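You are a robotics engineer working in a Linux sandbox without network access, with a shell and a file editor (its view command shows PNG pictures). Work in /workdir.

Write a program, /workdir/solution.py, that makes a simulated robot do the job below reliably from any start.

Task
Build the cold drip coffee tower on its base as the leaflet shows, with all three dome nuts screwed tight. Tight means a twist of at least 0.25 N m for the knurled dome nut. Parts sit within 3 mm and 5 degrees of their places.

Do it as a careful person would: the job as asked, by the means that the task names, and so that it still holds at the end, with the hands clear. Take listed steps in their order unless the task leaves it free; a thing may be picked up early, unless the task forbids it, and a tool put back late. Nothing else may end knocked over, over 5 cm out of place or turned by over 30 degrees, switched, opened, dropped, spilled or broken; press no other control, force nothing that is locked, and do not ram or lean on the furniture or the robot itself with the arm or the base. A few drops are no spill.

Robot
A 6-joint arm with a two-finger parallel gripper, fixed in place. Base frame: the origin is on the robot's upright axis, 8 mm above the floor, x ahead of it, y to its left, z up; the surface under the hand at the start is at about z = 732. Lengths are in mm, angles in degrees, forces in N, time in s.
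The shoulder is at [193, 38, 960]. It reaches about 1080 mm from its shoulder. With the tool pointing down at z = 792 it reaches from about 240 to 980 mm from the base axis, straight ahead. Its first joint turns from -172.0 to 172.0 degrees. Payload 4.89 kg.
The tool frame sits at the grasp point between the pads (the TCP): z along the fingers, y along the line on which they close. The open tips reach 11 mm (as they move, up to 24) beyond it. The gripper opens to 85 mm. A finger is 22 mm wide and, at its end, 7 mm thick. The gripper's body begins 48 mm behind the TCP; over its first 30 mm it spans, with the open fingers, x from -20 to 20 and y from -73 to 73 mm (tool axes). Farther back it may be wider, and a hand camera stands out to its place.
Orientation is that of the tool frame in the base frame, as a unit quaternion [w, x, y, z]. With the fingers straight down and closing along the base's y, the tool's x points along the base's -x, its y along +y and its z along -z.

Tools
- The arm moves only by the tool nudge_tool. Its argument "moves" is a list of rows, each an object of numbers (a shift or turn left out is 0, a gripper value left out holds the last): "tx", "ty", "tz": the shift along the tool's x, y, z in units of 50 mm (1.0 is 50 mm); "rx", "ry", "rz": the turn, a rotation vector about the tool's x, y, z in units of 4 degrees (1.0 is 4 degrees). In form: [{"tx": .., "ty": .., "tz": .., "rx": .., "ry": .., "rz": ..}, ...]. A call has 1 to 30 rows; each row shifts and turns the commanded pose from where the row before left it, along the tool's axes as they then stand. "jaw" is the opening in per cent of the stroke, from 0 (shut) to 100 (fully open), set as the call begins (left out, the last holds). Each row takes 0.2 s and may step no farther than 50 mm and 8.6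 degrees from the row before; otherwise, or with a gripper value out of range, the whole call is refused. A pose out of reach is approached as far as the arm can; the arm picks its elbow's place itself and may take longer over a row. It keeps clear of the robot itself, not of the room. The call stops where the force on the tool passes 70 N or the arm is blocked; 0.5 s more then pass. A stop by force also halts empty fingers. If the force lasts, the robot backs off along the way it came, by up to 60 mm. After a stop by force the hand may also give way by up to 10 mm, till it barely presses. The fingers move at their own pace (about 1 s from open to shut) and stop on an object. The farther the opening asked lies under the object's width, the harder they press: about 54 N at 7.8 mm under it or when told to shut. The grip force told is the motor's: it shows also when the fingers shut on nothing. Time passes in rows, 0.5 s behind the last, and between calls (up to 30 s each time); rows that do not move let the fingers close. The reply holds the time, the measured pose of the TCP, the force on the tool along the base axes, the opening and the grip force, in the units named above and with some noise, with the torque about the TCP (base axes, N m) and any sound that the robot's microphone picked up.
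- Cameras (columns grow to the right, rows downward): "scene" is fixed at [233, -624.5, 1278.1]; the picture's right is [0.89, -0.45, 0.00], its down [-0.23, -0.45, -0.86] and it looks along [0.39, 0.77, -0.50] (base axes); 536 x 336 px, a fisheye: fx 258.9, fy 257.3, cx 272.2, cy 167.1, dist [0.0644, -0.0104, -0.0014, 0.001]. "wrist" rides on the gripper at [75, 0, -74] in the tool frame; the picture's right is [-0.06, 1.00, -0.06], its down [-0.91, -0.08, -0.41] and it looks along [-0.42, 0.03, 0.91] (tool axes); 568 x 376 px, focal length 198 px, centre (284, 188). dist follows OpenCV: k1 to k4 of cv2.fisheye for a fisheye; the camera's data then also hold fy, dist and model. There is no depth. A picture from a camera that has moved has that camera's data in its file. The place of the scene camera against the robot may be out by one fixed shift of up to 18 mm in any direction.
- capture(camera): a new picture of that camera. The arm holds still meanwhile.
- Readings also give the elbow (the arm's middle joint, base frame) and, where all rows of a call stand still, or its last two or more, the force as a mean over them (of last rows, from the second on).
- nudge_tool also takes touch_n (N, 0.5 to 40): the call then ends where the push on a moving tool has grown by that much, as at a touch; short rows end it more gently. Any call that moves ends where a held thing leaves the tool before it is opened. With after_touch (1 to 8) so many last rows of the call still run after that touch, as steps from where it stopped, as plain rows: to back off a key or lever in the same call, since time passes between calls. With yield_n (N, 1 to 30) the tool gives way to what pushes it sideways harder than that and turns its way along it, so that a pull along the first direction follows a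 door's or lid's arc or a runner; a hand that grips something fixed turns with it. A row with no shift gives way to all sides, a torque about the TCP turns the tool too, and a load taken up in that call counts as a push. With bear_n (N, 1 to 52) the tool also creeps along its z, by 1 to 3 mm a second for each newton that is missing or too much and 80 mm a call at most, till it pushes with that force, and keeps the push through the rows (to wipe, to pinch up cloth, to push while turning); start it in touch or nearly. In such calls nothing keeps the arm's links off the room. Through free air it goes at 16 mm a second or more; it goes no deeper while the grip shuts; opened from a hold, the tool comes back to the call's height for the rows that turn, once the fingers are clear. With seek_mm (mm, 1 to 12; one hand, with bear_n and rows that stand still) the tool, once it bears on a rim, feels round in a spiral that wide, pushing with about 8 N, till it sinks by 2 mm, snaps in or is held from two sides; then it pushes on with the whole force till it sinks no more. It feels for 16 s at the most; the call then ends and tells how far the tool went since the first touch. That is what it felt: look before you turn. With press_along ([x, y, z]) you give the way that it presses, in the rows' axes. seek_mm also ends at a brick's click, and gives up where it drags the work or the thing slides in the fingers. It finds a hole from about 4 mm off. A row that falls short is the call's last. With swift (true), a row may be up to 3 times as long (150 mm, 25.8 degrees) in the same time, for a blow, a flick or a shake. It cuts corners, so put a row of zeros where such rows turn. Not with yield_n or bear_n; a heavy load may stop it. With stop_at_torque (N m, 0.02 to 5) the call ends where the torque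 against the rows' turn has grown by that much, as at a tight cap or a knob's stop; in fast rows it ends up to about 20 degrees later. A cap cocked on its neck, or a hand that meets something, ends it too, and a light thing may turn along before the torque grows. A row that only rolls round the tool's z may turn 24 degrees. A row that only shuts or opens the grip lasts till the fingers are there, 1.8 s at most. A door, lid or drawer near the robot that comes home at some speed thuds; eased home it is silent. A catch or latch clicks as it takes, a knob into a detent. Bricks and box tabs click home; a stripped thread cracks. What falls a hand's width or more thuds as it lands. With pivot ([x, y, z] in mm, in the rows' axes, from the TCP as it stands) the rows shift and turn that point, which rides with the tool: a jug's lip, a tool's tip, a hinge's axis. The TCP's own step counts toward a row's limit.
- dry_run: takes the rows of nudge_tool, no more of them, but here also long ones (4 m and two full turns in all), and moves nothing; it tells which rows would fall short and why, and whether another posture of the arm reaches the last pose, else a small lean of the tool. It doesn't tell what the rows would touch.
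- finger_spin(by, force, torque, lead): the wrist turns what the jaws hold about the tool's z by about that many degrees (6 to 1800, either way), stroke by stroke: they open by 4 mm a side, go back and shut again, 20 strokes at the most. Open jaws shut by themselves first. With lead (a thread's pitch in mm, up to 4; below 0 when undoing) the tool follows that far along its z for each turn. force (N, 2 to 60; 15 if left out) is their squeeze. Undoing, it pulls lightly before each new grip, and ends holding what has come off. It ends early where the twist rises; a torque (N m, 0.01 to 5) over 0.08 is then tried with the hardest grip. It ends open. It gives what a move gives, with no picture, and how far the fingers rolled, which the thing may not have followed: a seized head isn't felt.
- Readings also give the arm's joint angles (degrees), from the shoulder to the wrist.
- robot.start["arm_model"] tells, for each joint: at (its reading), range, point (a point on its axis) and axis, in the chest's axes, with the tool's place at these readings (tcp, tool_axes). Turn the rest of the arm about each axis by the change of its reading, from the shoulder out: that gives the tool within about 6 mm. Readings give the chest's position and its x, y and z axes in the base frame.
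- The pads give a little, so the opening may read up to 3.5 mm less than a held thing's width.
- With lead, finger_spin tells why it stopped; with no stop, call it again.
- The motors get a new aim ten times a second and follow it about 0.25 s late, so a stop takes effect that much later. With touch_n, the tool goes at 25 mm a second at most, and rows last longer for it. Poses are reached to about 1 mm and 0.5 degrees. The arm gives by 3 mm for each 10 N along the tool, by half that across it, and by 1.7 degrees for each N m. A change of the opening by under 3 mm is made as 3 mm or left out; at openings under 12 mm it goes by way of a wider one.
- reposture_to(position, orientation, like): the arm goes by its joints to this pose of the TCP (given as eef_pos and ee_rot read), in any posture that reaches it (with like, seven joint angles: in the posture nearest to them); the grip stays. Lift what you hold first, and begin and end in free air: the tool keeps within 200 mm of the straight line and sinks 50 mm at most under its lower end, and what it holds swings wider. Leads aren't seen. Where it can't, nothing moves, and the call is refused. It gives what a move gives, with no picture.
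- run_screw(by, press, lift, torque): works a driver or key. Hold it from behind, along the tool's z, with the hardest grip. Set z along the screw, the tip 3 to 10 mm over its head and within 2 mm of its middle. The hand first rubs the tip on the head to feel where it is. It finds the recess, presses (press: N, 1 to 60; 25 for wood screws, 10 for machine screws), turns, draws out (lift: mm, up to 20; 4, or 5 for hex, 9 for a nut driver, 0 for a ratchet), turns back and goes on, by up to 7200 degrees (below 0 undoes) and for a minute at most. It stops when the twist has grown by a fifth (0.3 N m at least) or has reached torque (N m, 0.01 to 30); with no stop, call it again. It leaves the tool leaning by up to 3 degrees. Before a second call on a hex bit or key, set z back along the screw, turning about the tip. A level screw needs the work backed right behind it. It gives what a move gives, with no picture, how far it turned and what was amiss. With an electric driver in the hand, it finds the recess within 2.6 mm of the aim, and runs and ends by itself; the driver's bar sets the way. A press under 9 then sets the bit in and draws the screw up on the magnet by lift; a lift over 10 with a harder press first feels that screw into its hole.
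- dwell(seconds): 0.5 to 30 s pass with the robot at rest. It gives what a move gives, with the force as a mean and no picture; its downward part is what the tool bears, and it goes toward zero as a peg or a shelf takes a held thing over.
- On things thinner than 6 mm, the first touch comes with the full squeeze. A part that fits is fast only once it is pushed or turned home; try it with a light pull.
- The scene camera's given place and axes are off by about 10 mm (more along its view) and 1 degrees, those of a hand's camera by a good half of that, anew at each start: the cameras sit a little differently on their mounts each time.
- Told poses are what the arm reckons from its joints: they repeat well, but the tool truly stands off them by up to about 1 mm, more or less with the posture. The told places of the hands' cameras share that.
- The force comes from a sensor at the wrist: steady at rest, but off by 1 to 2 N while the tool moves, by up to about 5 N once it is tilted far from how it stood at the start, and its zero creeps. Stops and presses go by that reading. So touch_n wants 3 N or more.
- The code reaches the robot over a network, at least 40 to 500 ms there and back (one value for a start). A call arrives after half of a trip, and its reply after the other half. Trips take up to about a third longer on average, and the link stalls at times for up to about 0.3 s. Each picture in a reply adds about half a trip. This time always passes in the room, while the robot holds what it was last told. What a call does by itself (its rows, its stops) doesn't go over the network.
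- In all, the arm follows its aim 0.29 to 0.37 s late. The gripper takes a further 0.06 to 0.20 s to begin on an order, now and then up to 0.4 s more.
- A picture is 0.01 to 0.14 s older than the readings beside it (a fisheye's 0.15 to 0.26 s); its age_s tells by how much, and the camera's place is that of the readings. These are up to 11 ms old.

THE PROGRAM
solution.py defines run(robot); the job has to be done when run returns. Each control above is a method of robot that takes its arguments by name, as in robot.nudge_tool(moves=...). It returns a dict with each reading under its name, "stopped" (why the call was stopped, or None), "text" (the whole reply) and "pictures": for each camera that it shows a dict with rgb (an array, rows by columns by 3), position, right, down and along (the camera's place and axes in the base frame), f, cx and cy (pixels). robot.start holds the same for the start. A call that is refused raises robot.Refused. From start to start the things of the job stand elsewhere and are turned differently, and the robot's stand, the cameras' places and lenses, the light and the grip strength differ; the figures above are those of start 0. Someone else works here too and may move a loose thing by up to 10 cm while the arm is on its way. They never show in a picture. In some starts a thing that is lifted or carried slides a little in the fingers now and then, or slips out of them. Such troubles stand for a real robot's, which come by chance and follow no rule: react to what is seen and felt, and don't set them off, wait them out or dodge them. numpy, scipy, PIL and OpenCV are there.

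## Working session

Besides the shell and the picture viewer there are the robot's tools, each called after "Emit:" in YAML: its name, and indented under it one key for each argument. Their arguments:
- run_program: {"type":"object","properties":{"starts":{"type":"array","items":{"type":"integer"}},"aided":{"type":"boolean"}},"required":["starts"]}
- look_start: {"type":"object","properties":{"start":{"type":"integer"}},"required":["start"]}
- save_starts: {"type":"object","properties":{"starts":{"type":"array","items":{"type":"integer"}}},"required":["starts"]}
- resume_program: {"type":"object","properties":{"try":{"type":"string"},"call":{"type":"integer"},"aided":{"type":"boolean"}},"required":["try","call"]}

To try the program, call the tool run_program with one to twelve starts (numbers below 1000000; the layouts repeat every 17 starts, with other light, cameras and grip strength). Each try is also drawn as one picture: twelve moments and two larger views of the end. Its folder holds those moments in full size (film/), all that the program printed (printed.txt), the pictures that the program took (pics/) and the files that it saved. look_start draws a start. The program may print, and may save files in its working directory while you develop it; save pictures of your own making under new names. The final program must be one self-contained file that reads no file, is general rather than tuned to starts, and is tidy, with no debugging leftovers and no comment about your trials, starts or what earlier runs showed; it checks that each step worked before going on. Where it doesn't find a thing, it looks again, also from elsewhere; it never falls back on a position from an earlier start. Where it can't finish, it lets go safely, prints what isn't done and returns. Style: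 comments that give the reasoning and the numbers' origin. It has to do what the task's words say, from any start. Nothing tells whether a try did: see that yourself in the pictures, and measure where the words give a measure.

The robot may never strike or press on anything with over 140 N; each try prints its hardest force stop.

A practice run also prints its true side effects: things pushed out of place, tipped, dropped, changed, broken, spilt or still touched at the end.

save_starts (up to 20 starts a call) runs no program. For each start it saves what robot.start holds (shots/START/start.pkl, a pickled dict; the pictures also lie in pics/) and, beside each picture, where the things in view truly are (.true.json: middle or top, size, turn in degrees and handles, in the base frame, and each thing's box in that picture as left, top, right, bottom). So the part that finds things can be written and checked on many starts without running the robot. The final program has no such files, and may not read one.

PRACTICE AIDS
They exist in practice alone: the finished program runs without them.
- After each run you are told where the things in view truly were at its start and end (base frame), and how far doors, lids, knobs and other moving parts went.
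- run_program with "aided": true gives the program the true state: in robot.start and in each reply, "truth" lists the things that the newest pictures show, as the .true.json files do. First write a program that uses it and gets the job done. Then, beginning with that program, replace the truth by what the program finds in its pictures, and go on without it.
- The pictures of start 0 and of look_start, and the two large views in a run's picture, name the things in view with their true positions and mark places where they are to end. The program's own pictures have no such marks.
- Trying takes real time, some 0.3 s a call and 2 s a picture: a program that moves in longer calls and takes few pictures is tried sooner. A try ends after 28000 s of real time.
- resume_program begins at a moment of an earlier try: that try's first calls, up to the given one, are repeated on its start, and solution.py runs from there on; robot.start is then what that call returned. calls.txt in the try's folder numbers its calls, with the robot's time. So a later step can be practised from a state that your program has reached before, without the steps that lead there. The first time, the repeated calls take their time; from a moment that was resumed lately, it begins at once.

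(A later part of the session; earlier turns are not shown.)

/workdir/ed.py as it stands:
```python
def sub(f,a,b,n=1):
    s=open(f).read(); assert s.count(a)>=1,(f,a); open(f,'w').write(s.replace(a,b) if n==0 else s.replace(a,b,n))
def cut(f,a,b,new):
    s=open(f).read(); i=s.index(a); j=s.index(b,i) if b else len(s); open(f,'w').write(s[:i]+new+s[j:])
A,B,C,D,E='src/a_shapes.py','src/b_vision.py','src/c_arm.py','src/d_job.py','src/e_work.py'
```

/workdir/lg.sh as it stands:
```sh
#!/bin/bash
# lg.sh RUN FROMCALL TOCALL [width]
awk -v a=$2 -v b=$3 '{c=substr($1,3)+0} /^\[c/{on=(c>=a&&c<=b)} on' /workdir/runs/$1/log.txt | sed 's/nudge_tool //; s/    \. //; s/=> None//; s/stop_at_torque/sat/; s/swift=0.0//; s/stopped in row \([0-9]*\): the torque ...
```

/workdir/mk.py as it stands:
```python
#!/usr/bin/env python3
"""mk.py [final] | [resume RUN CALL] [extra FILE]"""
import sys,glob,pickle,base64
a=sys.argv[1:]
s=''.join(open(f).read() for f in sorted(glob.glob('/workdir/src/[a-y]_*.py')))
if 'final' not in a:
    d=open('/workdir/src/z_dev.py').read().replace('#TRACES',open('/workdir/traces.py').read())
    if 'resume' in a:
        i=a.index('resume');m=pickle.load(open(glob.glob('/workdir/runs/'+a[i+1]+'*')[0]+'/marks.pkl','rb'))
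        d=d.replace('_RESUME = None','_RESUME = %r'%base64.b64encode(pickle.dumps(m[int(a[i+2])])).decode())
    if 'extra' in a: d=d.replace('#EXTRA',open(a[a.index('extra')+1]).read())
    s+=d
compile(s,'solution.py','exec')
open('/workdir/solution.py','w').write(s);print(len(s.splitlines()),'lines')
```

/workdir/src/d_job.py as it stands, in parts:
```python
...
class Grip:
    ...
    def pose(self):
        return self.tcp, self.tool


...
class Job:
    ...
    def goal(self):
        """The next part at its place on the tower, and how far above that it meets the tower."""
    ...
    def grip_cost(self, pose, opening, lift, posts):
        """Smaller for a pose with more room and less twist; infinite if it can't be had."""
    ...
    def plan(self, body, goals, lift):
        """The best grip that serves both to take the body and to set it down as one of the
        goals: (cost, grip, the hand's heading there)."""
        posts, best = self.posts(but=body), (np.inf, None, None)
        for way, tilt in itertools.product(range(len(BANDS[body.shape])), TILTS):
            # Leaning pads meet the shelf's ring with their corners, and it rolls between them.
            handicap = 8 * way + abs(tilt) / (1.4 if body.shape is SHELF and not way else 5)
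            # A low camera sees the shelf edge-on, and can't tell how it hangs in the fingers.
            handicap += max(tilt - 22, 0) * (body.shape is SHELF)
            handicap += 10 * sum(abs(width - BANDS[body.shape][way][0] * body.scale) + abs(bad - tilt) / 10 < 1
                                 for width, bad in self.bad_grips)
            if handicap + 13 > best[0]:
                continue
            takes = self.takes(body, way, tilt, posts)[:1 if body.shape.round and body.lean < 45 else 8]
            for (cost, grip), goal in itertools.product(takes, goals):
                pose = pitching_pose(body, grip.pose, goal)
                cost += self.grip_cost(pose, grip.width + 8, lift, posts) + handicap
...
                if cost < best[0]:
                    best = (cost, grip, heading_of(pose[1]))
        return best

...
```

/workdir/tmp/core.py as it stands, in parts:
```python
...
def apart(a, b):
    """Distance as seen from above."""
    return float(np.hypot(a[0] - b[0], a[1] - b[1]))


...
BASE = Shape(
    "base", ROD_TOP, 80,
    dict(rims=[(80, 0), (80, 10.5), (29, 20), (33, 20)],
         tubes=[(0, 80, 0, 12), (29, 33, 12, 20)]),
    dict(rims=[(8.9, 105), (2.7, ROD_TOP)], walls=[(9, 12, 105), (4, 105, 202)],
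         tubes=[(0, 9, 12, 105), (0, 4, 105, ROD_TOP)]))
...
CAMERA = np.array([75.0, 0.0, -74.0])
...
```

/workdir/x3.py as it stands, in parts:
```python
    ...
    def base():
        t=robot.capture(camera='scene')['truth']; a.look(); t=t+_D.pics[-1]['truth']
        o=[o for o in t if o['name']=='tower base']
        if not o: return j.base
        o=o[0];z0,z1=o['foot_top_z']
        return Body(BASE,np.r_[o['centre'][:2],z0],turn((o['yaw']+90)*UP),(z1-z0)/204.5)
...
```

```bash
cd /workdir && ./lg.sh 039_start90 436 462 190; ./lg.sh 039_start100 478 484 190
```

```text
[c436 p160 t772] moves=5 touch_n=5.0 -> [995.9 95.1 773.2] F [1.0 -0.9 2.1] T [0.21 0.17 0.09] o 40.7 0.2 
[c437 p161 t772] seen? shelf@[1064.2 59.79 748.22] lean0.0 yaw33.79 err[ 0.1 0.2 -0.8] tilt0 m0.94
[c437 p161 t772] locate => shelf@[1064.2 59.79 748.22] lean0.0 yaw33.79 err[ 0.1 0.2 -0.8] tilt0 
[c438 p161 t773] moves=3 -> [996.0 95.1 773.3] F [0.0 -0.2 2.1] T [0.16 0.08 0.09] o 40.7 0.1 
[c439 p161 t774] moves=2 jaw=0.0 -> [996.0 95.1 773.4] F [0.4 -0.1 2.3] T [0.13 0.1 0.09] o 23.5 51.4 
[c440 p162 t774] as_gripped (shelf@[1064.15 60.06 748.53] lean0.0 yaw33.75 err[-0. 0.4 -0.5] tilt0 grip(h146 t-52 w24.5)) => shelf@[1064.24 59.67 748.53] lean0.0 yaw33.67 err[ 0.1 0.1 -0.5] 
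[c441 p162 t777] moves=8 -> [995.9 94.8 803.9] F [-0.2 -1.1 0.5] T [0.19 0.01 0.15] o 23.5 50.6 
[c442 p163 t777] check_hold shelf@[1064.08 59.41 778.83] lean0.2 yaw33.68 err[-0.1 -0.2 -1.2] tilt0 m0.66 intool [27.4 -9.3 75.5]
[c442 p163 t777] take => True grip(h146 t-52 w24.5)
[c442 p163 t777] MARK put 442 built 8
[c443 p163 t784] moves=30 -> [686.3 6.1 1058.0] F [-0.6 -0.8 -0.3] T [0.05 -0.15 -0.14] o 23.5 50.4 
[c444 p163 t790] moves=29 -> [754.1 -73.2 1007.6] F [0.8 -0.2 0.8] T [0.02 0.22 0.12] o 23.5 50.7 
[c445 p164 t790] check_hold shelf@[830.18 -62.55 982.54] lean0.2 yaw69.10 err[-0.5 -0.2 -0.5] tilt0 m0.67 intool [27.4 -9.3 75.5]
[c445 p164 t790] recheck_base => True base@[830.39 -61.92 749.21] lean0.0 yaw69.01 err[0.4 0.1 0.2] tilt0 m0.58
[c446 p164 t792] moves=3 -> [754.5 -73.4 992.4] F [0.5 -0.4 0.4] T [0.06 0.13 0.14] o 23.5 50.5 
[c447 p165 t792] check_hold shelf@[830.58 -62.75 967.34] lean0.2 yaw69.10 err[-0.1 -0.4 -0.7] tilt0 m0.66 intool [27.4 -9.3 75.5]
[c447 p165 t792] recheck_base => True base@[830.93 -62.06 749.27] lean0.0 yaw68.76 err[ 0.9 -0.1 0.3] tilt0 m0.63
[c448 p165 t793] moves=3 -> [754.4 -72.3 986.2] F [0.5 -1.0 1.1] T [0.09 0.21 0.19] o 23.5 50.6 
[c449 p165 t796] moves=14 touch_n=5.0 -> [754.4 -71.7 971.5] F [1.2 -0.4 0.5] T [0.04 0.2 0.13] o 23.5 50.9 
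[c450 p166 t796] check_hold shelf@[830.45 -62.01 946.36] lean0.3 yaw68.12 err[-0.2 -0.4 -0.6] tilt0 m0.66 intool [27.1 -8.8 75.5]
[c451 p166 t799] moves=4 touch_n=5.0 -> [754.5 -71.9 967.0] F [0.1 -1.1 0.0] T [0.06 0.08 0.12] o 23.5 51.5 TOUCH 3
[c451 p166 t799] lower => 11.33 
[c452 p167 t799] check_hold shelf@[830.48 -62.22 941.65] lean0.4 yaw68.12 err[-0.2 -0.6 -0.3] tilt0 m0.63 intool [27.1 -8.8 75.5]
[c452 p167 t799] recheck_base => True base@[830.86 -62.39 749.19] lean0.0 yaw68.96 err[ 0.9 -0.4 0.2] tilt0 m0.66
[c453 p167 t800] moves=3 -> [754.9 -73.4 967.1] F [0.6 -0.3 0.1] T [0.03 0.14 0.13] o 23.5 50.9 
[c454 p167 t801] moves=3 touch_n=5.0 -> [754.7 -73.6 964.9] F [0.2 -0.3 0.1] T [0.03 0.07 0.1] o 23.5 50.7 TOUCH 3
[c454 p167 t801] lower => 9.33 
[c455 p168 t801] check_hold shelf@[830.75 -62.9 940.18] lean0.2 yaw68.73 err[-0.9 -0.5 0.2] tilt0 m0.63 intool [27.1 -8.8 75.5]
[c455 p168 t801] recheck_base => True base@[830.54 -62.12 749.2 ] lean0.0 yaw68.54 err[ 0.5 -0.1 0.2] tilt0 m0.66
[c456 p168 t803] moves=3 -> [754.9 -72.5 965.7] F [0.3 -0.5 0.3] T [0.02 0.11 0.1] o 23.5 51.2 
[c457 p168 t804] moves=3 touch_n=12.0 -> [754.2 -72.4 959.1] F [1.3 -0.5 0.9] T [0.05 0.26 0.12] o 23.5 50.7 
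[c458 p168 t807] moves=13 touch_n=12.0 -> [753.4 -72.3 956.1] F [0.2 0.0 1.4] T [0.03 0.11 0.07] o 23.5 50.7 TOUCH 11
[c458 p168 t807] lower => 0.52 
[c458 p168 t807] insert (-178.96 [0. 0. 0.] 5) => 0.52 
[c458 p168 t807] put => True 
[c459 p168 t808] moves=2 jaw=38.19 -> [754.5 -72.2 956.1] F [0.8 -0.7 1.2] T [0.08 0.19 0.16] o 32.3 0.0 
[c460 p168 t810] moves=5 -> [754.5 -72.3 977.7] F [0.5 -0.8 0.2] T [0.09 0.05 0.15] o 32.3 0.0 
[c461 p168 t814] moves=19 -> [831.0 -62.0 999.2] F [-0.4 -0.9 0.6] T [0.14 -0.1 0.0] o 32.3 0.1 
[c478 p137 t1041] as_gripped (dome nut@[1062.28 -85.53 736.95] lean0.0 err[ 0.3 -0.5 -0. ] tilt0 grip(h125 t-52 w26.3)) => dome nut@[1062.39 -85.51 736.95] lean0.0 err[ 0.4 -0.5 -0. ] tilt0 
[c479 p137 t1043] moves=8 -> [1057.0 -77.6 792.4] F [-0.1 -1.2 -1.1] T [0.11 0.01 0.02] o 26.3 78.6 
[c480 p138 t1043] check_hold dome nut@[1062.69 -85.51 767.45] lean0.0 err[ 0.7 -0.5 0.5] tilt0 m0.90 intool [-13.6 -0.1 23. ]
[c480 p138 t1043] take => True grip(h125 t-52 w26.3)
[c480 p138 t1043] MARK put 480 built 11
[c481 p138 t1050] moves=30 -> [637.3 -79.7 1188.0] F [0.8 -0.3 1.1] T [0.14 -0.1 -0.11] o 26.3 78.6 
[c482 p138 t1056] moves=24 -> [819.2 -147.7 1006.6] F [0.4 2.0 -2.6] T [0.09 0.08 0.11] o 26.3 78.7 
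[c483 p139 t1056] check_hold dome nut@[ 817.88 -136.25 976.37] lean6.2 err[-0.1 2.7 -4.6] tilt1 m0.95 intool [-16.7 -0.1 27.7]
[c483 p139 t1056] recheck_base => False base@[ 822.8 -207.39 737.03] lean0.0 yaw-25.10 err[-0.2 -0.4 0. ] tilt0 m0.00
[c483 p139 t1056] recheck_base => False base@[ 822.8 -207.39 737.03] lean0.0 yaw-25.10 err[-0.2 -0.4 0. ] tilt0 m0.00
[c483 p139 t1056] !! put Setback: the base is no longer where it was
[c483 p139 t1056] !! add_part Setback: the base is no longer where it was
[c484 p139 t1074] moves=30 -> [1039.7 41.5 1007.2] F [-0.5 -1.5 -0.3] T [0.21 0.01 0.09] o 26.3 78.9 
```

```bash
cd /workdir && python3 - <<'E'
from ed import *
sub(D,'''                cost += self.grip_cost(pose, grip.width + 8, lift, posts) + handicap
''','''                cost += self.grip_cost(pose, grip.width + 8, lift, posts) + handicap
                # Over the tower, the base has to show ahead of the fingers.
                sight = (self.base.place - pose[0]) @ pose[1] - CAMERA
                cost += 8 * (apart(goal.place, self.base.place) < BASE.radius and -sight[0] > sight[2])
''')
E
timeout 550 python3 t6.py | cut -c1-200; ./mk.py
```

```text
0 D872 y-39 ask 2/17 elf 0/12 der 0/12 ter 0/12 der 0/19 lar 14/16 lar 6/15 lar 30/20 elf2 -45/39 nut 11/16 nut 4/14 nut 0/13 sel 2/13 lid 6/13  5
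1 D777 y55 ask 2/18 elf 0/13 der 0/12 ter 0/12 der 0/19 lar 0/14 lar 0/14 lar 0/14 elf2 0/23 nut 0/14 nut 0/13 nut 0/13 sel 0/12 lid 0/12  5
2 D844 y-36 ask 2/16 elf 0/13 der 0/12 ter 0/12 der 8/21 lar 11/16 lar 2/14 lar 0/14 elf 2/16 nut 8/15 nut 0/13 nut 0/13 sel 0/12 lid 2/13  4
3 D808 y-52 ask 2/17 elf 0/13 der 0/12 ter 0/12 der 0/19 lar 0/14 lar 0/14 lar 0/14 elf2 11/24 nut 0/14 nut 0/13 nut 8/22 sel 0/12 lid 0/12  6
4 D903 y-50 ask 2/16 elf 6/17 der 6/13 ter 8/14 der 6/20 lar 18/18 lar 18/17 lar 0/14 elf2 0/21 nut 18/17 nut 14/16 nut 0/13 sel 11/14 lid 11/15  6
5 D772 y-46 ask 2/16 elf 0/14 der 0/12 ter 0/12 der 0/19 lar 0/14 lar 0/14 lar 0/14 elf2 -45/40 nut 0/15 nut 0/13 nut 0/13 sel 0/12 lid 0/12  5
6 D849 y43 ask 2/16 elf 0/13 der 0/12 ter 0/12 der 0/20 lar 11/16 lar 4/15 lar 0/14 elf2 11/27 nut 8/14 nut 2/13 nut 0/13 sel 14/15 lid 2/13  5
7 D757 y-15 ask 4/22 elf 0/13 der 0/13 ter 0/12 der 0/20 lar 0/14 lar 0/14 lar 0/14 elf 11/21 nut 0/13 nut 0/13 nut 4/14 sel 0/12 lid 0/12  6
8 D772 y-3 ask 2/15 elf 0/14 der 0/12 ter 0/12 der 0/19 lar 0/14 lar 0/14 lar 0/14 elf 4/19 nut 0/13 nut 0/13 nut 0/13 sel 0/12 lid 0/12  4
9 D744 y51 ask 0/15 elf 0/15 der 0/12 ter 0/12 der 0/19 lar 0/14 lar 0/14 lar 0/14 elf2 -30/29 nut 0/13 nut 0/13 nut 0/13 sel 0/12 lid 0/12  5
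10 D785 y20 ask 2/19 elf 0/13 der 0/13 ter 0/12 der 0/19 lar 0/14 lar 0/14 lar 0/14 elf 0/13 nut 0/13 nut 0/13 nut 0/13 sel 0/12 lid 0/12  5
11 D918 y-3 ask 2/17 elf 14/26 der 14/16 ter 11/15 der 8/22 lar 30/20 lar 8/16 lar 6/15 elf2 18/26 nut 26/18 nut 6/14 sel 14/15 lid 18/16  8
12 D866 y-32 ask 4/22 elf 0/12 der 2/13 ter 0/12 der 11/22 lar 11/17 lar 2/14 lar 0/14 elf2 8/32 nut 11/15 nut 0/14 nut 0/14 sel 0/13 lid 4/13  7
13 D711 y-8 ask 2/16 elf 0/13 der 0/12 ter 0/12 der 0/19 lar 0/14 lar 0/14 lar 0/15 elf 0/13 nut 0/13 nut 0/13 nut 0/13 sel 0/12 lid 0/12  5
14 D803 y-16 ask 2/18 elf 0/13 der 0/12 ter 0/12 der 0/19 lar 2/15 lar 0/14 lar 0/14 elf2 -38/35 nut 0/13 nut 0/13 nut 0/13 sel 0/12 lid 0/12  6
15 D898 y11 ask 0/14 elf 0/18 der 8/14 ter 8/14 der 6/20 lar 26/18 lar 6/15 lar 2/15 elf2 18/25 nut 22/18 nut 4/14 **dome nut** sel 11/14 lid 14/15  7
16 D923 y8 ask 4/18 elf 14/25 der 14/16 ter 11/15 der 8/22 lar 30/19 lar 11/16 lar 6/15 elf2 -30/31 nut 26/18 nut 8/14 nut 4/14 sel 14/15 lid 18/16  9
1990 lines
```

Emit:
run_program:
  starts: [94,99,101,119,124,128,133,134,135,136,141]
  aided: true

```text
start 94: the program ran to its end; ended at 1327 s after 577 calls; force stops 0; side effects: none; picture: runs/040_start94/film.png
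truly, at the start (base frame, mm): drip flask middle [675.0, -129.0, 779.0], turned 66.0 degrees; tower shelf middle [953.0, 75.0, 750.0], turned 30.0 degrees; tower shelf middle [795.0, 240.0, 750.0], turned -15.0 degrees; coffee cylinder middle [559.0, -52.0, 774.0], turned 67.0 degrees; ceramic filter middle [550.0, -215.0, 783.0], turned -105.0 degrees; drip spreader middle [498.0, -144.0, 753.0], turned -56.0 degrees; tower pillar middle [468.0, -86.0, 776.0], turned 128.0 degrees; tower pillar middle [669.0, 142.0, 776.0], turned -94.0 degrees; tower pillar middle [769.0, 110.0, 776.0], turned -42.0 degrees; water vessel middle [687.0, -229.0, 784.0], turned -144.0 degrees; tower lid middle [498.0, 4.0, 759.0], turned -14.0 degrees; knurled dome nut middle [558.0, 29.0, 756.0], turned -124.0 degrees; knurled dome nut middle [605.0, -14.0, 756.0], turned -8.0 degrees; knurled dome nut middle [607.0, -139.0, 756.0], turned 49.0 degrees; tower base middle [804.0, -34.0, 853.0], turned -161.0 degrees
truly, at the end (base frame, mm): drip flask middle [804.0, -33.0, 794.0], turned 147.0 degrees; tower shelf middle [809.0, -49.0, 941.0], turned -160.0 degrees; tower shelf middle [815.0, -20.0, 864.0], turned -41.0 degrees; coffee cylinder middle [804.0, -33.0, 864.0], turned 72.0 degrees; drip spreader middle [804.0, -33.0, 897.0], turned -28.0 degrees; tower pillar middle [827.0, -100.0, 902.0], turned 140.0 degrees; tower pillar middle [849.0, 21.0, 902.0], turned -91.0 degrees; tower pillar middle [734.0, -20.0, 902.0], turned -46.0 degrees; water vessel middle [804.0, -33.0, 973.0], turned -129.0 degrees; tower lid middle [804.0, -33.0, 1022.0], turned -5.0 degrees; knurled dome nut middle [734.0, -21.0, 960.0], turned -118.0 degrees; knurled dome nut middle [828.0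, -100.0, 960.0], turned 1.0 degrees; knurled dome nut middle [850.0, 21.0, 960.0], turned 81.0 degrees; tower base middle [804.0, -33.0, 853.0], turned -160.0 degrees; drip tower leaflet middle [973.0, -249.0, 879.0], turned -125.0 degrees
The tower is built.
built 14 calls 577 pics 162 clock 1327 cpu 95 MB 304

start 99: the program ran to its end; ended at 1156 s after 585 calls; force stops 0; side effects: none; picture: runs/040_start99/film.png
truly, at the start (base frame, mm): drip flask middle [812.0, -383.0, 768.0], turned -139.0 degrees; tower shelf middle [1105.0, 30.0, 741.0], turned 161.0 degrees; tower shelf middle [940.0, 152.0, 741.0], turned -136.0 degrees; coffee cylinder middle [529.0, -164.0, 763.0], turned -74.0 degrees; ceramic filter middle [780.0, -26.0, 772.0], turned 121.0 degrees; drip spreader middle [722.0, -344.0, 744.0], turned 55.0 degrees; tower pillar middle [733.0, -185.0, 765.0], turned 134.0 degrees; tower pillar middle [794.0, -271.0, 765.0], turned 17.0 degrees; tower pillar middle [793.0, 165.0, 765.0], turned -138.0 degrees; water vessel middle [837.0, -313.0, 772.0], turned -176.0 degrees; tower lid middle [649.0, -121.0, 749.0], turned -2.0 degrees; knurled dome nut middle [731.0, -92.0, 746.0], turned -14.0 degrees; knurled dome nut middle [803.0, 19.0, 746.0], turned 170.0 degrees; knurled dome nut middle [729.0, -273.0, 746.0], turned 40.0 degrees
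truly, at the end (base frame, mm): drip flask middle [850.0, -147.0, 781.0], turned -84.0 degrees; tower shelf middle [864.0, -153.0, 915.0], turned -116.0 degrees; tower shelf middle [864.0, -153.0, 845.0], turned -116.0 degrees; coffee cylinder middle [850.0, -146.0, 845.0], turned -71.0 degrees; drip spreader middle [851.0, -146.0, 875.0], turned 57.0 degrees; tower pillar middle [846.0, -82.0, 880.0], turned 172.0 degrees; tower pillar middle [796.0, -182.0, 880.0], turned 42.0 degrees; tower pillar middle [908.0, -175.0, 880.0], turned -167.0 degrees; water vessel middle [850.0, -146.0, 944.0], turned -171.0 degrees; tower lid middle [850.0, -146.0, 989.0], turned -2.0 degrees; knurled dome nut middle [908.0, -175.0, 932.0], turned -166.0 degrees; knurled dome nut middle [796.0, -182.0, 932.0], turned -1.0 degrees; knurled dome nut middle [846.0, -82.0, 932.0], turned -89.0 degrees; tower base middle [850.0, -146.0, 835.0], turned -117.0 degrees; drip tower leaflet middle [1082.0, -323.0, 859.0], turned -123.0 degrees
The tower is built.
built 14 calls 585 pics 159 clock 1156 cpu 89 MB 304

start 101: the program ran to its end; ended at 1884 s after 901 calls; force stops 0; side effects: none; picture: runs/040_start101/film.png
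truly, at the start (base frame, mm): drip flask middle [821.0, -52.0, 766.0], turned -78.0 degrees; tower shelf middle [1075.0, -68.0, 739.0], turned 44.0 degrees; tower shelf middle [960.0, 111.0, 739.0], turned -114.0 degrees; coffee cylinder middle [797.0, -357.0, 761.0], turned 33.0 degrees; ceramic filter middle [860.0, 16.0, 770.0], turned 172.0 degrees; drip spreader middle [955.0, -38.0, 742.0], turned -179.0 degrees; tower pillar middle [691.0, -258.0, 763.0], turned -169.0 degrees; tower pillar middle [985.0, 20.0, 763.0], turned 110.0 degrees; tower pillar middle [882.0, -367.0, 763.0], turned 73.0 degrees; water vessel middle [679.0, -94.0, 770.0], turned 63.0 degrees; tower lid middle [839.0, -273.0, 747.0], turned -68.0 degrees; knurled dome nut middle [742.0, -177.0, 744.0], turned 55.0 degrees; knurled dome nut middle [619.0, -191.0, 744.0], turned -5.0 degrees; knurled dome nut middle [775.0, 56.0, 744.0], turned 73.0 degrees
truly, at the end (base frame, mm): drip flask middle [863.0, -125.0, 780.0], turned -50.0 degrees; tower shelf middle [850.0, -113.0, 918.0], turned 48.0 degrees; tower shelf middle [859.0, -140.0, 845.0], turned 169.0 degrees; coffee cylinder middle [862.0, -124.0, 845.0], turned 28.0 degrees; drip spreader middle [862.0, -125.0, 877.0], turned 177.0 degrees; tower pillar middle [849.0, -189.0, 882.0], turned 117.0 degrees; tower pillar middle [812.0, -80.0, 882.0], turned 100.0 degrees; water vessel middle [862.0, -123.0, 947.0], turned 66.0 degrees; tower lid middle [862.0, -123.0, 993.0], turned -40.0 degrees; knurled dome nut middle [849.0, -189.0, 935.0], turned 11.0 degrees; knurled dome nut middle [925.0, -103.0, 935.0], turned -39.0 degrees; knurled dome nut middle [812.0, -80.0, 935.0], turned 11.0 degrees; tower base middle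 [862.0, -124.0, 835.0], turned -71.0 degrees; drip tower leaflet middle [1125.0, -317.0, 859.0], turned -123.0 degrees
Setback: the shelf is not where it was seen
Setback: the base is no longer where it was
Setback: the base is no longer where it was
Setback: the base is no longer where it was
Setback: the base is no longer where it was
The tower is built.
built 14 calls 901 pics 288 clock 1884 cpu 173 MB 317

start 119: the program ran to its end; ended at 1045 s after 497 calls; force stops 0; side effects: none; picture: runs/040_start119/film.png
truly, at the start (base frame, mm): drip flask middle [621.0, -158.0, 764.0], turned 141.0 degrees; tower shelf middle [1107.0, 70.0, 738.0], turned 38.0 degrees; tower shelf middle [909.0, 151.0, 738.0], turned -104.0 degrees; coffee cylinder middle [784.0, -268.0, 760.0], turned -12.0 degrees; ceramic filter middle [631.0, -227.0, 768.0], turned -36.0 degrees; drip spreader middle [530.0, -142.0, 741.0], turned 33.0 degrees; tower pillar middle [762.0, 86.0, 761.0], turned 111.0 degrees; tower pillar middle [1049.0, -1.0, 761.0], turned -123.0 degrees; tower pillar middle [683.0, -267.0, 761.0], turned 42.0 degrees; water vessel middle [740.0, -191.0, 769.0], turned 141.0 degrees; tower lid middle [777.0, -16.0, 746.0], turned 120.0 degrees; knurled dome nut middle [694.0, 47.0, 743.0], turned -98.0 degrees; knurled dome nut middle [835.0, 226.0, 743.0], turned 14.0 degrees; knurled dome nut middle [658.0, 4.0, 743.0], turned -172.0 degrees
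truly, at the end (base frame, mm): drip flask middle [921.0, -145.0, 778.0], turned 113.0 degrees; tower shelf middle [1141.0, 119.0, 738.0], turned 40.0 degrees; tower shelf middle [930.0, -157.0, 843.0], turned -139.0 degrees; coffee cylinder middle [919.0, -145.0, 843.0], turned 19.0 degrees; drip spreader middle [920.0, -146.0, 873.0], turned 62.0 degrees; tower pillar middle [941.0, -83.0, 878.0], turned 100.0 degrees; tower pillar middle [855.0, -157.0, 878.0], turned -109.0 degrees; tower pillar middle [963.0, -193.0, 878.0], turned 61.0 degrees; water vessel middle [740.0, -191.0, 769.0], turned 141.0 degrees; tower lid middle [777.0, -16.0, 746.0], turned 120.0 degrees; knurled dome nut middle [658.0, 4.0, 743.0], turned -172.0 degrees; black grading screen middle [1087.0, 280.0, 746.0], turned -77.0 degrees; tower base middle [920.0, -145.0, 833.0], turned -139.0 degrees; grader pan middle [1290.0, 233.0, 747.0], turned -113.0 degrees; green grading screen middle [1092.0, 433.0, 746.0], turned -151.0 degrees; drip tower leaflet middle [1065.0, -301.0, 857.0], turned -139.0 degrees
Setback: the shelf is not where it was seen
Setback: the shelf can't be taken where it is
Setback: the shelf can't be taken where it is
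Setback: the shelf can't be taken where it is
Setback: the shelf can't be taken where it is
Setback: the shelf can't be taken where it is
Not done: the shelf is not built in; the dome nut is not built in; the dome nut is not built in; the dome nut is not built in; the water vessel is not built in; the lid is not built in
built 8 calls 497 pics 203 clock 1045 cpu 144 MB 317

start 124: the program ran to its end; ended at 1290 s after 549 calls; force stops 0; side effects: none; picture: runs/040_start124/film.png
truly, at the start (base frame, mm): drip flask middle [764.0, -217.0, 783.0], turned -141.0 degrees; tower shelf middle [1045.0, 70.0, 755.0], turned 64.0 degrees; tower shelf middle [909.0, 196.0, 755.0], turned 43.0 degrees; coffee cylinder middle [552.0, -96.0, 778.0], turned 5.0 degrees; ceramic filter middle [685.0, -9.0, 787.0], turned -172.0 degrees; drip spreader middle [783.0, -321.0, 759.0], turned 124.0 degrees; tower pillar middle [673.0, -112.0, 780.0], turned -75.0 degrees; tower pillar middle [709.0, -153.0, 780.0], turned 96.0 degrees; tower pillar middle [709.0, 78.0, 780.0], turned -46.0 degrees; water vessel middle [608.0, -6.0, 788.0], turned -51.0 degrees; tower lid middle [668.0, -199.0, 764.0], turned -161.0 degrees; knurled dome nut middle [647.0, 46.0, 761.0], turned 90.0 degrees; knurled dome nut middle [732.0, 35.0, 761.0], turned 11.0 degrees; knurled dome nut middle [760.0, 140.0, 761.0], turned 42.0 degrees; filter lid middle [463.0, -225.0, 763.0], turned -89.0 degrees; filter cup middle [552.0, -362.0, 773.0], turned -106.0 degrees
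truly, at the end (base frame, mm): drip flask middle [831.0, -62.0, 797.0], turned -170.0 degrees; tower shelf middle [814.0, -65.0, 938.0], turned 98.0 degrees; tower shelf middle [814.0, -65.0, 864.0], turned 99.0 degrees; coffee cylinder middle [831.0, -62.0, 864.0], turned 30.0 degrees; ceramic filter middle [832.0, -62.0, 876.0], turned -177.0 degrees; drip spreader middle [832.0, -62.0, 896.0], turned 156.0 degrees; tower pillar middle [872.0, -114.0, 901.0], turned -70.0 degrees; tower pillar middle [763.0, -72.0, 901.0], turned 103.0 degrees; tower pillar middle [855.0, 1.0, 901.0], turned -49.0 degrees; water vessel middle [831.0, -62.0, 968.0], turned -56.0 degrees; tower lid middle [831.0, -62.0, 1015.0], turned -140.0 degrees; knurled dome nut middle [763.0, -72.0, 955.0], turned 157.0 degrees; knurled dome nut middle [872.0, -115.0, 955.0], turned -23.0 degrees; knurled dome nut middle [854.0, 1.0, 955.0], turned 3.0 degrees; tower base middle [830.0, -62.0, 854.0], turned -141.0 degrees; drip tower leaflet middle [1083.0, -216.0, 886.0], turned -136.0 degrees
The tower is built.
built 14 calls 549 pics 154 clock 1290 cpu 70 MB 304

start 128: the program ran to its end; ended at 1398 s after 687 calls; force stops 0; side effects: none; picture: runs/040_start128/film.png
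truly, at the start (base frame, mm): drip flask middle [675.0, -129.0, 779.0], turned 66.0 degrees; tower shelf middle [953.0, 75.0, 750.0], turned 30.0 degrees; tower shelf middle [795.0, 240.0, 750.0], turned -15.0 degrees; coffee cylinder middle [559.0, -52.0, 774.0], turned 67.0 degrees; ceramic filter middle [550.0, -215.0, 783.0], turned -105.0 degrees; drip spreader middle [498.0, -144.0, 753.0], turned -56.0 degrees; tower pillar middle [468.0, -86.0, 776.0], turned 128.0 degrees; tower pillar middle [669.0, 142.0, 776.0], turned -94.0 degrees; tower pillar middle [769.0, 110.0, 776.0], turned -42.0 degrees; water vessel middle [687.0, -229.0, 784.0], turned -144.0 degrees; tower lid middle [498.0, 4.0, 759.0], turned -14.0 degrees; knurled dome nut middle [558.0, 29.0, 756.0], turned -124.0 degrees; knurled dome nut middle [605.0, -14.0, 756.0], turned -8.0 degrees; knurled dome nut middle [607.0, -139.0, 756.0], turned 49.0 degrees; tower base middle [804.0, -34.0, 853.0], turned -161.0 degrees
truly, at the end (base frame, mm): drip flask middle [804.0, -34.0, 794.0], turned 146.0 degrees; tower shelf middle [810.0, -51.0, 941.0], turned -161.0 degrees; tower shelf middle [816.0, -20.0, 864.0], turned -41.0 degrees; coffee cylinder middle [805.0, -32.0, 864.0], turned 75.0 degrees; drip spreader middle [804.0, -32.0, 897.0], turned -28.0 degrees; tower pillar middle [827.0, -100.0, 902.0], turned 124.0 degrees; tower pillar middle [851.0, 20.0, 902.0], turned -92.0 degrees; tower pillar middle [734.0, -20.0, 902.0], turned -46.0 degrees; water vessel middle [804.0, -35.0, 973.0], turned -121.0 degrees; tower lid middle [804.0, -34.0, 1022.0], turned -5.0 degrees; knurled dome nut middle [735.0, -20.0, 960.0], turned -121.0 degrees; knurled dome nut middle [827.0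, -101.0, 960.0], turned -1.0 degrees; knurled dome nut middle [851.0, 19.0, 960.0], turned 76.0 degrees; tower base middle [804.0, -34.0, 853.0], turned -161.0 degrees; drip tower leaflet middle [973.0, -249.0, 879.0], turned -125.0 degrees
Setback: stopped on the way: stopped in row 15: the held thing left the tool; the commanded pose is now the measured one
Setback: the base is no longer where it was
The tower is built.
built 14 calls 687 pics 209 clock 1398 cpu 99 MB 304

start 133: the program ran to its end; ended at 1089 s after 533 calls; force stops 0; side effects: none; picture: runs/040_start133/film.png
truly, at the start (base frame, mm): drip flask middle [812.0, -382.0, 768.0], turned -139.0 degrees; tower shelf middle [1105.0, 31.0, 741.0], turned 161.0 degrees; tower shelf middle [940.0, 152.0, 741.0], turned -136.0 degrees; coffee cylinder middle [530.0, -164.0, 763.0], turned -74.0 degrees; ceramic filter middle [780.0, -25.0, 772.0], turned 121.0 degrees; drip spreader middle [722.0, -343.0, 744.0], turned 55.0 degrees; tower pillar middle [733.0, -185.0, 765.0], turned 134.0 degrees; tower pillar middle [794.0, -271.0, 765.0], turned 17.0 degrees; tower pillar middle [793.0, 166.0, 765.0], turned -138.0 degrees; water vessel middle [837.0, -313.0, 772.0], turned -176.0 degrees; tower lid middle [649.0, -121.0, 749.0], turned -2.0 degrees; knurled dome nut middle [731.0, -92.0, 746.0], turned -14.0 degrees; knurled dome nut middle [803.0, 20.0, 746.0], turned 170.0 degrees; knurled dome nut middle [729.0, -272.0, 746.0], turned 40.0 degrees; filter press middle [380.0, -407.0, 756.0], turned -155.0 degrees; filter plate middle [455.0, -464.0, 744.0], turned -153.0 degrees
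truly, at the end (base frame, mm): drip flask middle [850.0, -146.0, 781.0], turned -83.0 degrees; tower shelf middle [863.0, -153.0, 915.0], turned -117.0 degrees; tower shelf middle [863.0, -153.0, 845.0], turned -116.0 degrees; coffee cylinder middle [850.0, -145.0, 845.0], turned -71.0 degrees; drip spreader middle [849.0, -145.0, 875.0], turned 56.0 degrees; tower pillar middle [846.0, -81.0, 880.0], turned 163.0 degrees; tower pillar middle [795.0, -181.0, 880.0], turned 40.0 degrees; tower pillar middle [907.0, -175.0, 880.0], turned -167.0 degrees; water vessel middle [849.0, -147.0, 944.0], turned -171.0 degrees; tower lid middle [849.0, -147.0, 989.0], turned 8.0 degrees; knurled dome nut middle [907.0, -175.0, 932.0], turned -162.0 degrees; knurled dome nut middle [795.0, -181.0, 932.0], turned -2.0 degrees; knurled dome nut middle [846.0, -81.0, 932.0], turned -91.0 degrees; tower base middle [849.0, -146.0, 835.0], turned -117.0 degrees; drip tower leaflet middle [1082.0, -322.0, 859.0], turned -123.0 degrees
The tower is built.
built 14 calls 533 pics 153 clock 1089 cpu 78 MB 301

start 134: the program ran to its end; ended at 1634 s after 672 calls; force stops 0; side effects: none; picture: runs/040_start134/film.png
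truly, at the start (base frame, mm): drip flask middle [707.0, -220.0, 772.0], turned 138.0 degrees; tower shelf middle [1072.0, 72.0, 743.0], turned -39.0 degrees; tower shelf middle [923.0, 172.0, 743.0], turned -115.0 degrees; coffee cylinder middle [906.0, -356.0, 767.0], turned 128.0 degrees; ceramic filter middle [882.0, 40.0, 777.0], turned 174.0 degrees; drip spreader middle [799.0, -173.0, 746.0], turned -70.0 degrees; tower pillar middle [804.0, 65.0, 769.0], turned 68.0 degrees; tower pillar middle [690.0, -13.0, 769.0], turned -38.0 degrees; tower pillar middle [611.0, -88.0, 769.0], turned -162.0 degrees; water vessel middle [829.0, -259.0, 777.0], turned -37.0 degrees; tower lid middle [663.0, -142.0, 752.0], turned 50.0 degrees; knurled dome nut middle [1062.0, -85.0, 749.0], turned 134.0 degrees; knurled dome nut middle [595.0, -181.0, 749.0], turned 83.0 degrees; knurled dome nut middle [784.0, -10.0, 749.0], turned 20.0 degrees; filter lid middle [525.0, -254.0, 751.0], turned -154.0 degrees; filter cup middle [557.0, -357.0, 762.0], turned -95.0 degrees
truly, at the end (base frame, mm): drip flask middle [828.0, -208.0, 787.0], turned 137.0 degrees; tower shelf middle [843.0, -216.0, 935.0], turned -116.0 degrees; tower shelf middle [812.0, -218.0, 858.0], turned 124.0 degrees; coffee cylinder middle [826.0, -208.0, 858.0], turned 65.0 degrees; ceramic filter middle [826.0, -208.0, 871.0], turned 136.0 degrees; drip spreader middle [827.0, -207.0, 891.0], turned -71.0 degrees; tower pillar middle [891.0, -240.0, 897.0], turned 33.0 degrees; tower pillar middle [823.0, -137.0, 897.0], turned -41.0 degrees; tower pillar middle [768.0, -248.0, 897.0], turned 167.0 degrees; water vessel middle [827.0, -208.0, 967.0], turned -32.0 degrees; tower lid middle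 [827.0, -208.0, 1017.0], turned 53.0 degrees; knurled dome nut middle [823.0, -137.0, 954.0], turned 78.0 degrees; knurled dome nut middle [891.0, -240.0, 954.0], turned 56.0 degrees; knurled dome nut middle [768.0, -248.0, 954.0], turned -30.0 degrees; tower base middle [827.0, -209.0, 847.0], turned -116.0 degrees
Setback: stopped on the way: stopped in row 13: the held thing left the tool; the commanded pose is now the measured one
The tower is built.
built 14 calls 672 pics 199 clock 1634 cpu 127 MB 308

start 135: the program ran to its end; ended at 1388 s after 588 calls; force stops 0; side effects: none; picture: runs/040_start135/film.png
truly, at the start (base frame, mm): drip flask middle [821.0, -52.0, 766.0], turned -78.0 degrees; tower shelf middle [1075.0, -68.0, 739.0], turned 44.0 degrees; tower shelf middle [960.0, 112.0, 739.0], turned -114.0 degrees; coffee cylinder middle [797.0, -356.0, 761.0], turned 33.0 degrees; ceramic filter middle [860.0, 17.0, 770.0], turned 172.0 degrees; drip spreader middle [955.0, -38.0, 742.0], turned -179.0 degrees; tower pillar middle [691.0, -258.0, 763.0], turned -169.0 degrees; tower pillar middle [985.0, 20.0, 763.0], turned 110.0 degrees; tower pillar middle [882.0, -366.0, 763.0], turned 73.0 degrees; water vessel middle [679.0, -94.0, 770.0], turned 63.0 degrees; tower lid middle [839.0, -273.0, 747.0], turned -68.0 degrees; knurled dome nut middle [742.0, -177.0, 744.0], turned 55.0 degrees; knurled dome nut middle [619.0, -191.0, 744.0], turned -5.0 degrees; knurled dome nut middle [775.0, 56.0, 744.0], turned 73.0 degrees; filter lid middle [508.0, -299.0, 747.0], turned -94.0 degrees; filter press middle [404.0, -387.0, 753.0], turned -123.0 degrees
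truly, at the end (base frame, mm): drip flask middle [859.0, -115.0, 780.0], turned -47.0 degrees; tower shelf middle [858.0, -131.0, 918.0], turned 176.0 degrees; tower shelf middle [858.0, -131.0, 845.0], turned 176.0 degrees; coffee cylinder middle [858.0, -114.0, 845.0], turned 37.0 degrees; drip spreader middle [858.0, -114.0, 877.0], turned -169.0 degrees; tower pillar middle [918.0, -86.0, 882.0], turned -125.0 degrees; tower pillar middle [855.0, -181.0, 882.0], turned 125.0 degrees; tower pillar middle [804.0, -78.0, 882.0], turned 104.0 degrees; water vessel middle [859.0, -115.0, 947.0], turned 63.0 degrees; tower lid middle [859.0, -115.0, 993.0], turned -47.0 degrees; knurled dome nut middle [855.0, -181.0, 935.0], turned 14.0 degrees; knurled dome nut middle [919.0, -86.0, 935.0], turned -43.0 degrees; knurled dome nut middle [804.0, -78.0, 935.0], turned 19.0 degrees; tower base middle [859.0, -115.0, 835.0], turned -64.0 degrees
The tower is built.
built 14 calls 588 pics 156 clock 1388 cpu 81 MB 302

start 136: the program ran to its end; ended at 1199 s after 562 calls; force stops 0; side effects: none; picture: runs/040_start136/film.png
truly, at the start (base frame, mm): drip flask middle [621.0, -158.0, 764.0], turned 141.0 degrees; tower shelf middle [1107.0, 71.0, 738.0], turned 38.0 degrees; tower shelf middle [909.0, 152.0, 738.0], turned -104.0 degrees; coffee cylinder middle [784.0, -268.0, 760.0], turned -12.0 degrees; ceramic filter middle [631.0, -227.0, 768.0], turned -36.0 degrees; drip spreader middle [530.0, -141.0, 741.0], turned 33.0 degrees; tower pillar middle [762.0, 86.0, 761.0], turned 111.0 degrees; tower pillar middle [1049.0, 0.0, 761.0], turned -123.0 degrees; tower pillar middle [683.0, -266.0, 761.0], turned 42.0 degrees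; water vessel middle [740.0, -191.0, 769.0], turned 141.0 degrees; tower lid middle [777.0, -15.0, 746.0], turned 120.0 degrees; knurled dome nut middle [694.0, 47.0, 743.0], turned -98.0 degrees; knurled dome nut middle [835.0, 226.0, 743.0], turned 14.0 degrees; knurled dome nut middle [658.0, 5.0, 743.0], turned -172.0 degrees
truly, at the end (base frame, mm): drip flask middle [880.0, -131.0, 778.0], turned 95.0 degrees; tower shelf middle [889.0, -118.0, 914.0], turned -37.0 degrees; tower shelf middle [886.0, -145.0, 843.0], turned -157.0 degrees; coffee cylinder middle [881.0, -131.0, 843.0], turned 2.0 degrees; ceramic filter middle [881.0, -131.0, 855.0], turned -34.0 degrees; drip spreader middle [880.0, -131.0, 873.0], turned 3.0 degrees; tower pillar middle [919.0, -78.0, 878.0], turned 82.0 degrees; tower pillar middle [815.0, -123.0, 878.0], turned -128.0 degrees; tower pillar middle [905.0, -190.0, 878.0], turned 42.0 degrees; water vessel middle [879.0, -131.0, 943.0], turned 156.0 degrees; tower lid middle [879.0, -131.0, 988.0], turned 119.0 degrees; knurled dome nut middle [919.0, -79.0, 931.0], turned -162.0 degrees; knurled dome nut middle [815.0, -123.0, 931.0], turned -71.0 degrees; knurled dome nut middle [905.0, -191.0, 931.0], turned 119.0 degrees; tower base middle [879.0, -131.0, 833.0], turned -157.0 degrees; drip tower leaflet middle [1065.0, -300.0, 857.0], turned -139.0 degrees
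The tower is built.
built 14 calls 562 pics 157 clock 1199 cpu 88 MB 303

start 141: the program ran to its end; ended at 1068 s after 542 calls; force stops 0; side effects: none; picture: runs/040_start141/film.png
truly, at the start (base frame, mm): drip flask middle [764.0, -217.0, 783.0], turned -141.0 degrees; tower shelf middle [1045.0, 70.0, 755.0], turned 64.0 degrees; tower shelf middle [909.0, 196.0, 755.0], turned 43.0 degrees; coffee cylinder middle [552.0, -96.0, 778.0], turned 5.0 degrees; ceramic filter middle [685.0, -9.0, 787.0], turned -172.0 degrees; drip spreader middle [783.0, -321.0, 759.0], turned 124.0 degrees; tower pillar middle [673.0, -112.0, 780.0], turned -75.0 degrees; tower pillar middle [709.0, -153.0, 780.0], turned 96.0 degrees; tower pillar middle [709.0, 78.0, 780.0], turned -46.0 degrees; water vessel middle [608.0, -6.0, 788.0], turned -51.0 degrees; tower lid middle [668.0, -199.0, 764.0], turned -161.0 degrees; knurled dome nut middle [647.0, 46.0, 761.0], turned 90.0 degrees; knurled dome nut middle [732.0, 35.0, 761.0], turned 11.0 degrees; knurled dome nut middle [760.0, 140.0, 761.0], turned 42.0 degrees; tower base middle [830.0, -62.0, 854.0], turned -141.0 degrees
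truly, at the end (base frame, mm): drip flask middle [830.0, -63.0, 797.0], turned -171.0 degrees; tower shelf middle [814.0, -65.0, 938.0], turned 98.0 degrees; tower shelf middle [813.0, -65.0, 864.0], turned 98.0 degrees; coffee cylinder middle [830.0, -62.0, 864.0], turned 30.0 degrees; drip spreader middle [830.0, -63.0, 896.0], turned 146.0 degrees; tower pillar middle [872.0, -115.0, 901.0], turned -70.0 degrees; tower pillar middle [763.0, -72.0, 901.0], turned 103.0 degrees; tower pillar middle [855.0, 1.0, 901.0], turned -47.0 degrees; water vessel middle [831.0, -63.0, 968.0], turned -57.0 degrees; tower lid middle [831.0, -63.0, 1015.0], turned -139.0 degrees; knurled dome nut middle [763.0, -72.0, 955.0], turned 162.0 degrees; knurled dome nut middle [872.0, -115.0, 955.0], turned -18.0 degrees; knurled dome nut middle [855.0, 1.0, 955.0], turned 8.0 degrees; tower base middle [830.0, -62.0, 854.0], turned -141.0 degrees; drip tower leaflet middle [1083.0, -216.0, 886.0], turned -136.0 degrees
The tower is built.
built 14 calls 542 pics 153 clock 1068 cpu 78 MB 301
```

```bash
cd /workdir && for s in 101 119 128; do echo == $s; grep -B3 "!! \(put\|locate\|set_aside\|on_tower\|survey\|tow\)" runs/040_start$s/log.txt | sed 's/nudge_tool //; s/  */ /g' | cut -c1-175 | head -34; done
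```

```text
== 101
[c71 p29 t167] . moves=26 -> [946.2, 117.9, 787.6] F [0.3, 0.6, 0.6] T [-0.08, 0.04, 0.0] o 32.5 0.2 
[c73 p30 t170] . moves=14 -> [940.8, 115.7, 796.8] F [-0.6, 1.2, 0.1] T [-0.18, -0.08, -0.06] o 32.5 0.2 
[c74 p31 t170] seen? shelf@[954.28 110.23 731.73] lean0.0 yaw96.09 err[-74.4 3.7 -1.3] tilt0 m0.06
[c74 p31 t170] !! locate Setback: the shelf is not where it was seen
--
[c250 p94 t497] recheck_base => False base@[ 963.51 -195.27 731.74] lean0.0 yaw116.43 err[ 1.5 -0.3 -1.3] tilt0 m0.00
[c250 p94 t497] recheck_base => False base@[ 963.51 -195.27 731.74] lean0.0 yaw116.43 err[ 1.5 -0.3 -1.3] tilt0 m0.00
[c250 p94 t497] !! insert Setback: the base is no longer where it was
[c250 p94 t497] !! put Setback: the base is no longer where it was
--
[c401 p149 t790] check_hold => view shelf@[ 965.17 -195.76 961.51] lean0.3 yaw115.18 err[-0.4 0.6 0.5] tilt1 m0.64 intool [50.8 -0.8 60.7]
[c401 p149 t790] recheck_base => False base@[ 964.49 -194.49 731.75] lean0.1 yaw115.02 err[ 1.5 -0.5 -1.3] tilt0 m0.23
[c401 p149 t790] recheck_base => False base@[ 964.49 -194.49 731.75] lean0.1 yaw115.02 err[ 1.5 -0.5 -1.3] tilt0 m0.23
[c401 p149 t790] !! put Setback: the base is no longer where it was
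--
[c466 p176 t937] recheck_base => False base@[ 962.54 -193.87 731.74] lean0.0 yaw115.00 err[-0.5 0.1 -1.3] tilt0 m0.35
[c466 p176 t937] recheck_base => False base@[ 962.54 -193.87 731.74] lean0.0 yaw115.00 err[-0.5 0.1 -1.3] tilt0 m0.35
[c466 p176 t937] !! insert Setback: the base is no longer where it was
[c466 p176 t937] !! put Setback: the base is no longer where it was
--
[c529 p202 t1082] check_hold => view shelf@[ 964.44 -194.74 963.36] lean0.2 yaw115.41 err[ 0.1 1.5 -0.6] tilt1 m0.69 intool [51.9 -0.2 62.3]
[c529 p202 t1082] recheck_base => False base@[ 964.05 -194.2 731.68] lean0.1 yaw115.16 err[ 1. -0.2 -1.3] tilt0 m0.27
[c529 p202 t1082] recheck_base => False base@[ 964.05 -194.2 731.68] lean0.1 yaw115.16 err[ 1. -0.2 -1.3] tilt0 m0.27
[c529 p202 t1082] !! put Setback: the base is no longer where it was
== 119
[c273 p95 t526] . moves=22 -> [970.9, 48.8, 837.4] F [0.6, -0.7, 0.0] T [0.11, 0.1, 0.01] o 40.0 0.0 
[c275 p96 t530] . moves=18 -> [1090.3, 64.6, 790.8] F [-0.2, -2.2, -1.0] T [0.12, -0.11, 0.24] o 40.0 0.0 
[c276 p97 t530] seen? shelf@[1116.27 57.17 731.65] lean0.0 yaw7.50 err[-35.2 -49.3 -0.4] tilt0 m0.31
[c276 p97 t530] !! locate Setback: the shelf is not where it was seen
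--
[c320 p118 t628] seen? shelf@[1150.93 106.14 731.04] lean0.0 yaw9.84 err[-0.5 -0.4 -1. ] tilt0 m0.81
[c320 p118 t628] locate => shelf@[1150.93 106.14 731.04] lean0.0 yaw9.84 err[-0.5 -0.4 -1. ] tilt0 
[c320 p118 t628] plan => (inf, None, None) 
[c320 p118 t628] !! set_aside Setback: the shelf can't be taken where it is
--
[c364 p139 t732] seen? shelf@[1150.87 105.98 731. ] lean0.0 yaw9.88 err[-0.6 -0.5 -1. ] tilt0 m0.81
[c364 p139 t732] locate => shelf@[1150.87 105.98 731. ] lean0.0 yaw9.88 err[-0.6 -0.5 -1. ] tilt0 
[c364 p139 t732] plan => (inf, None, None) 
[c364 p139 t732] !! set_aside Setback: the shelf can't be taken where it is
--
[c408 p160 t828] seen? shelf@[1151.22 106.01 730.88] lean0.0 yaw9.81 err[-0.3 -0.5 -1.1] tilt0 m0.82
[c408 p160 t828] locate => shelf@[1151.22 106.01 730.88] lean0.0 yaw9.81 err[-0.3 -0.5 -1.1] tilt0 
[c408 p160 t828] plan => (inf, None, None) 
[c408 p160 t828] !! set_aside Setback: the shelf can't be taken where it is
--
[c452 p181 t936] seen? shelf@[1151.15 106.12 730.85] lean0.0 yaw9.75 err[-0.3 -0.4 -1.2] tilt0 m0.82
[c452 p181 t936] locate => shelf@[1151.15 106.12 730.85] lean0.0 yaw9.75 err[-0.3 -0.4 -1.2] tilt0 
[c452 p181 t936] plan => (inf, None, None) 
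[c452 p181 t936] !! set_aside Setback: the shelf can't be taken where it is
--
[c496 p202 t1041] seen? shelf@[1150.93 106.09 731.16] lean0.0 yaw9.91 err[-0.5 -0.4 -0.8] tilt0 m0.81
[c496 p202 t1041] locate => shelf@[1150.93 106.09 731.16] lean0.0 yaw9.91 err[-0.5 -0.4 -0.8] tilt0 
[c496 p202 t1041] plan => (inf, None, None) 
[c496 p202 t1041] !! set_aside Setback: the shelf can't be taken where it is
== 128
[c230 p80 t434] take => True grip(h-22 t0 w23.6)
[c230 p80 t434] MARK put 230 built 6
[c231 p80 t437] . moves=24 -> [592.7, -97.3, 1041.4] F [-0.7, 0.6, 0.2] T [-0.08, -0.11, 0.0] o 0.0 41.5 stopped in row 15: the held thing left the tool; the commanded pose is
[c231 p80 t437] !! put Setback: stopped on the way: stopped in row 15: the held thing left the tool; the commanded pose is now the measured one
--
[c355 p127 t674] check_hold => view shelf@[803.02 -33.79 985.95] lean0.1 yaw169.03 err[ 0.8 -0.5 -0.1] tilt0 m0.65 intool [55.7 0. 64.4]
[c355 p127 t674] recheck_base => False base@[803.8 -33.81 743.49] lean0.1 yaw48.67 err[-0.2 0.2 -0.5] tilt0 m0.27
[c355 p127 t674] recheck_base => False base@[803.8 -33.81 743.49] lean0.1 yaw48.67 err[-0.2 0.2 -0.5] tilt0 m0.27
[c355 p127 t674] !! put Setback: the base is no longer where it was
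```

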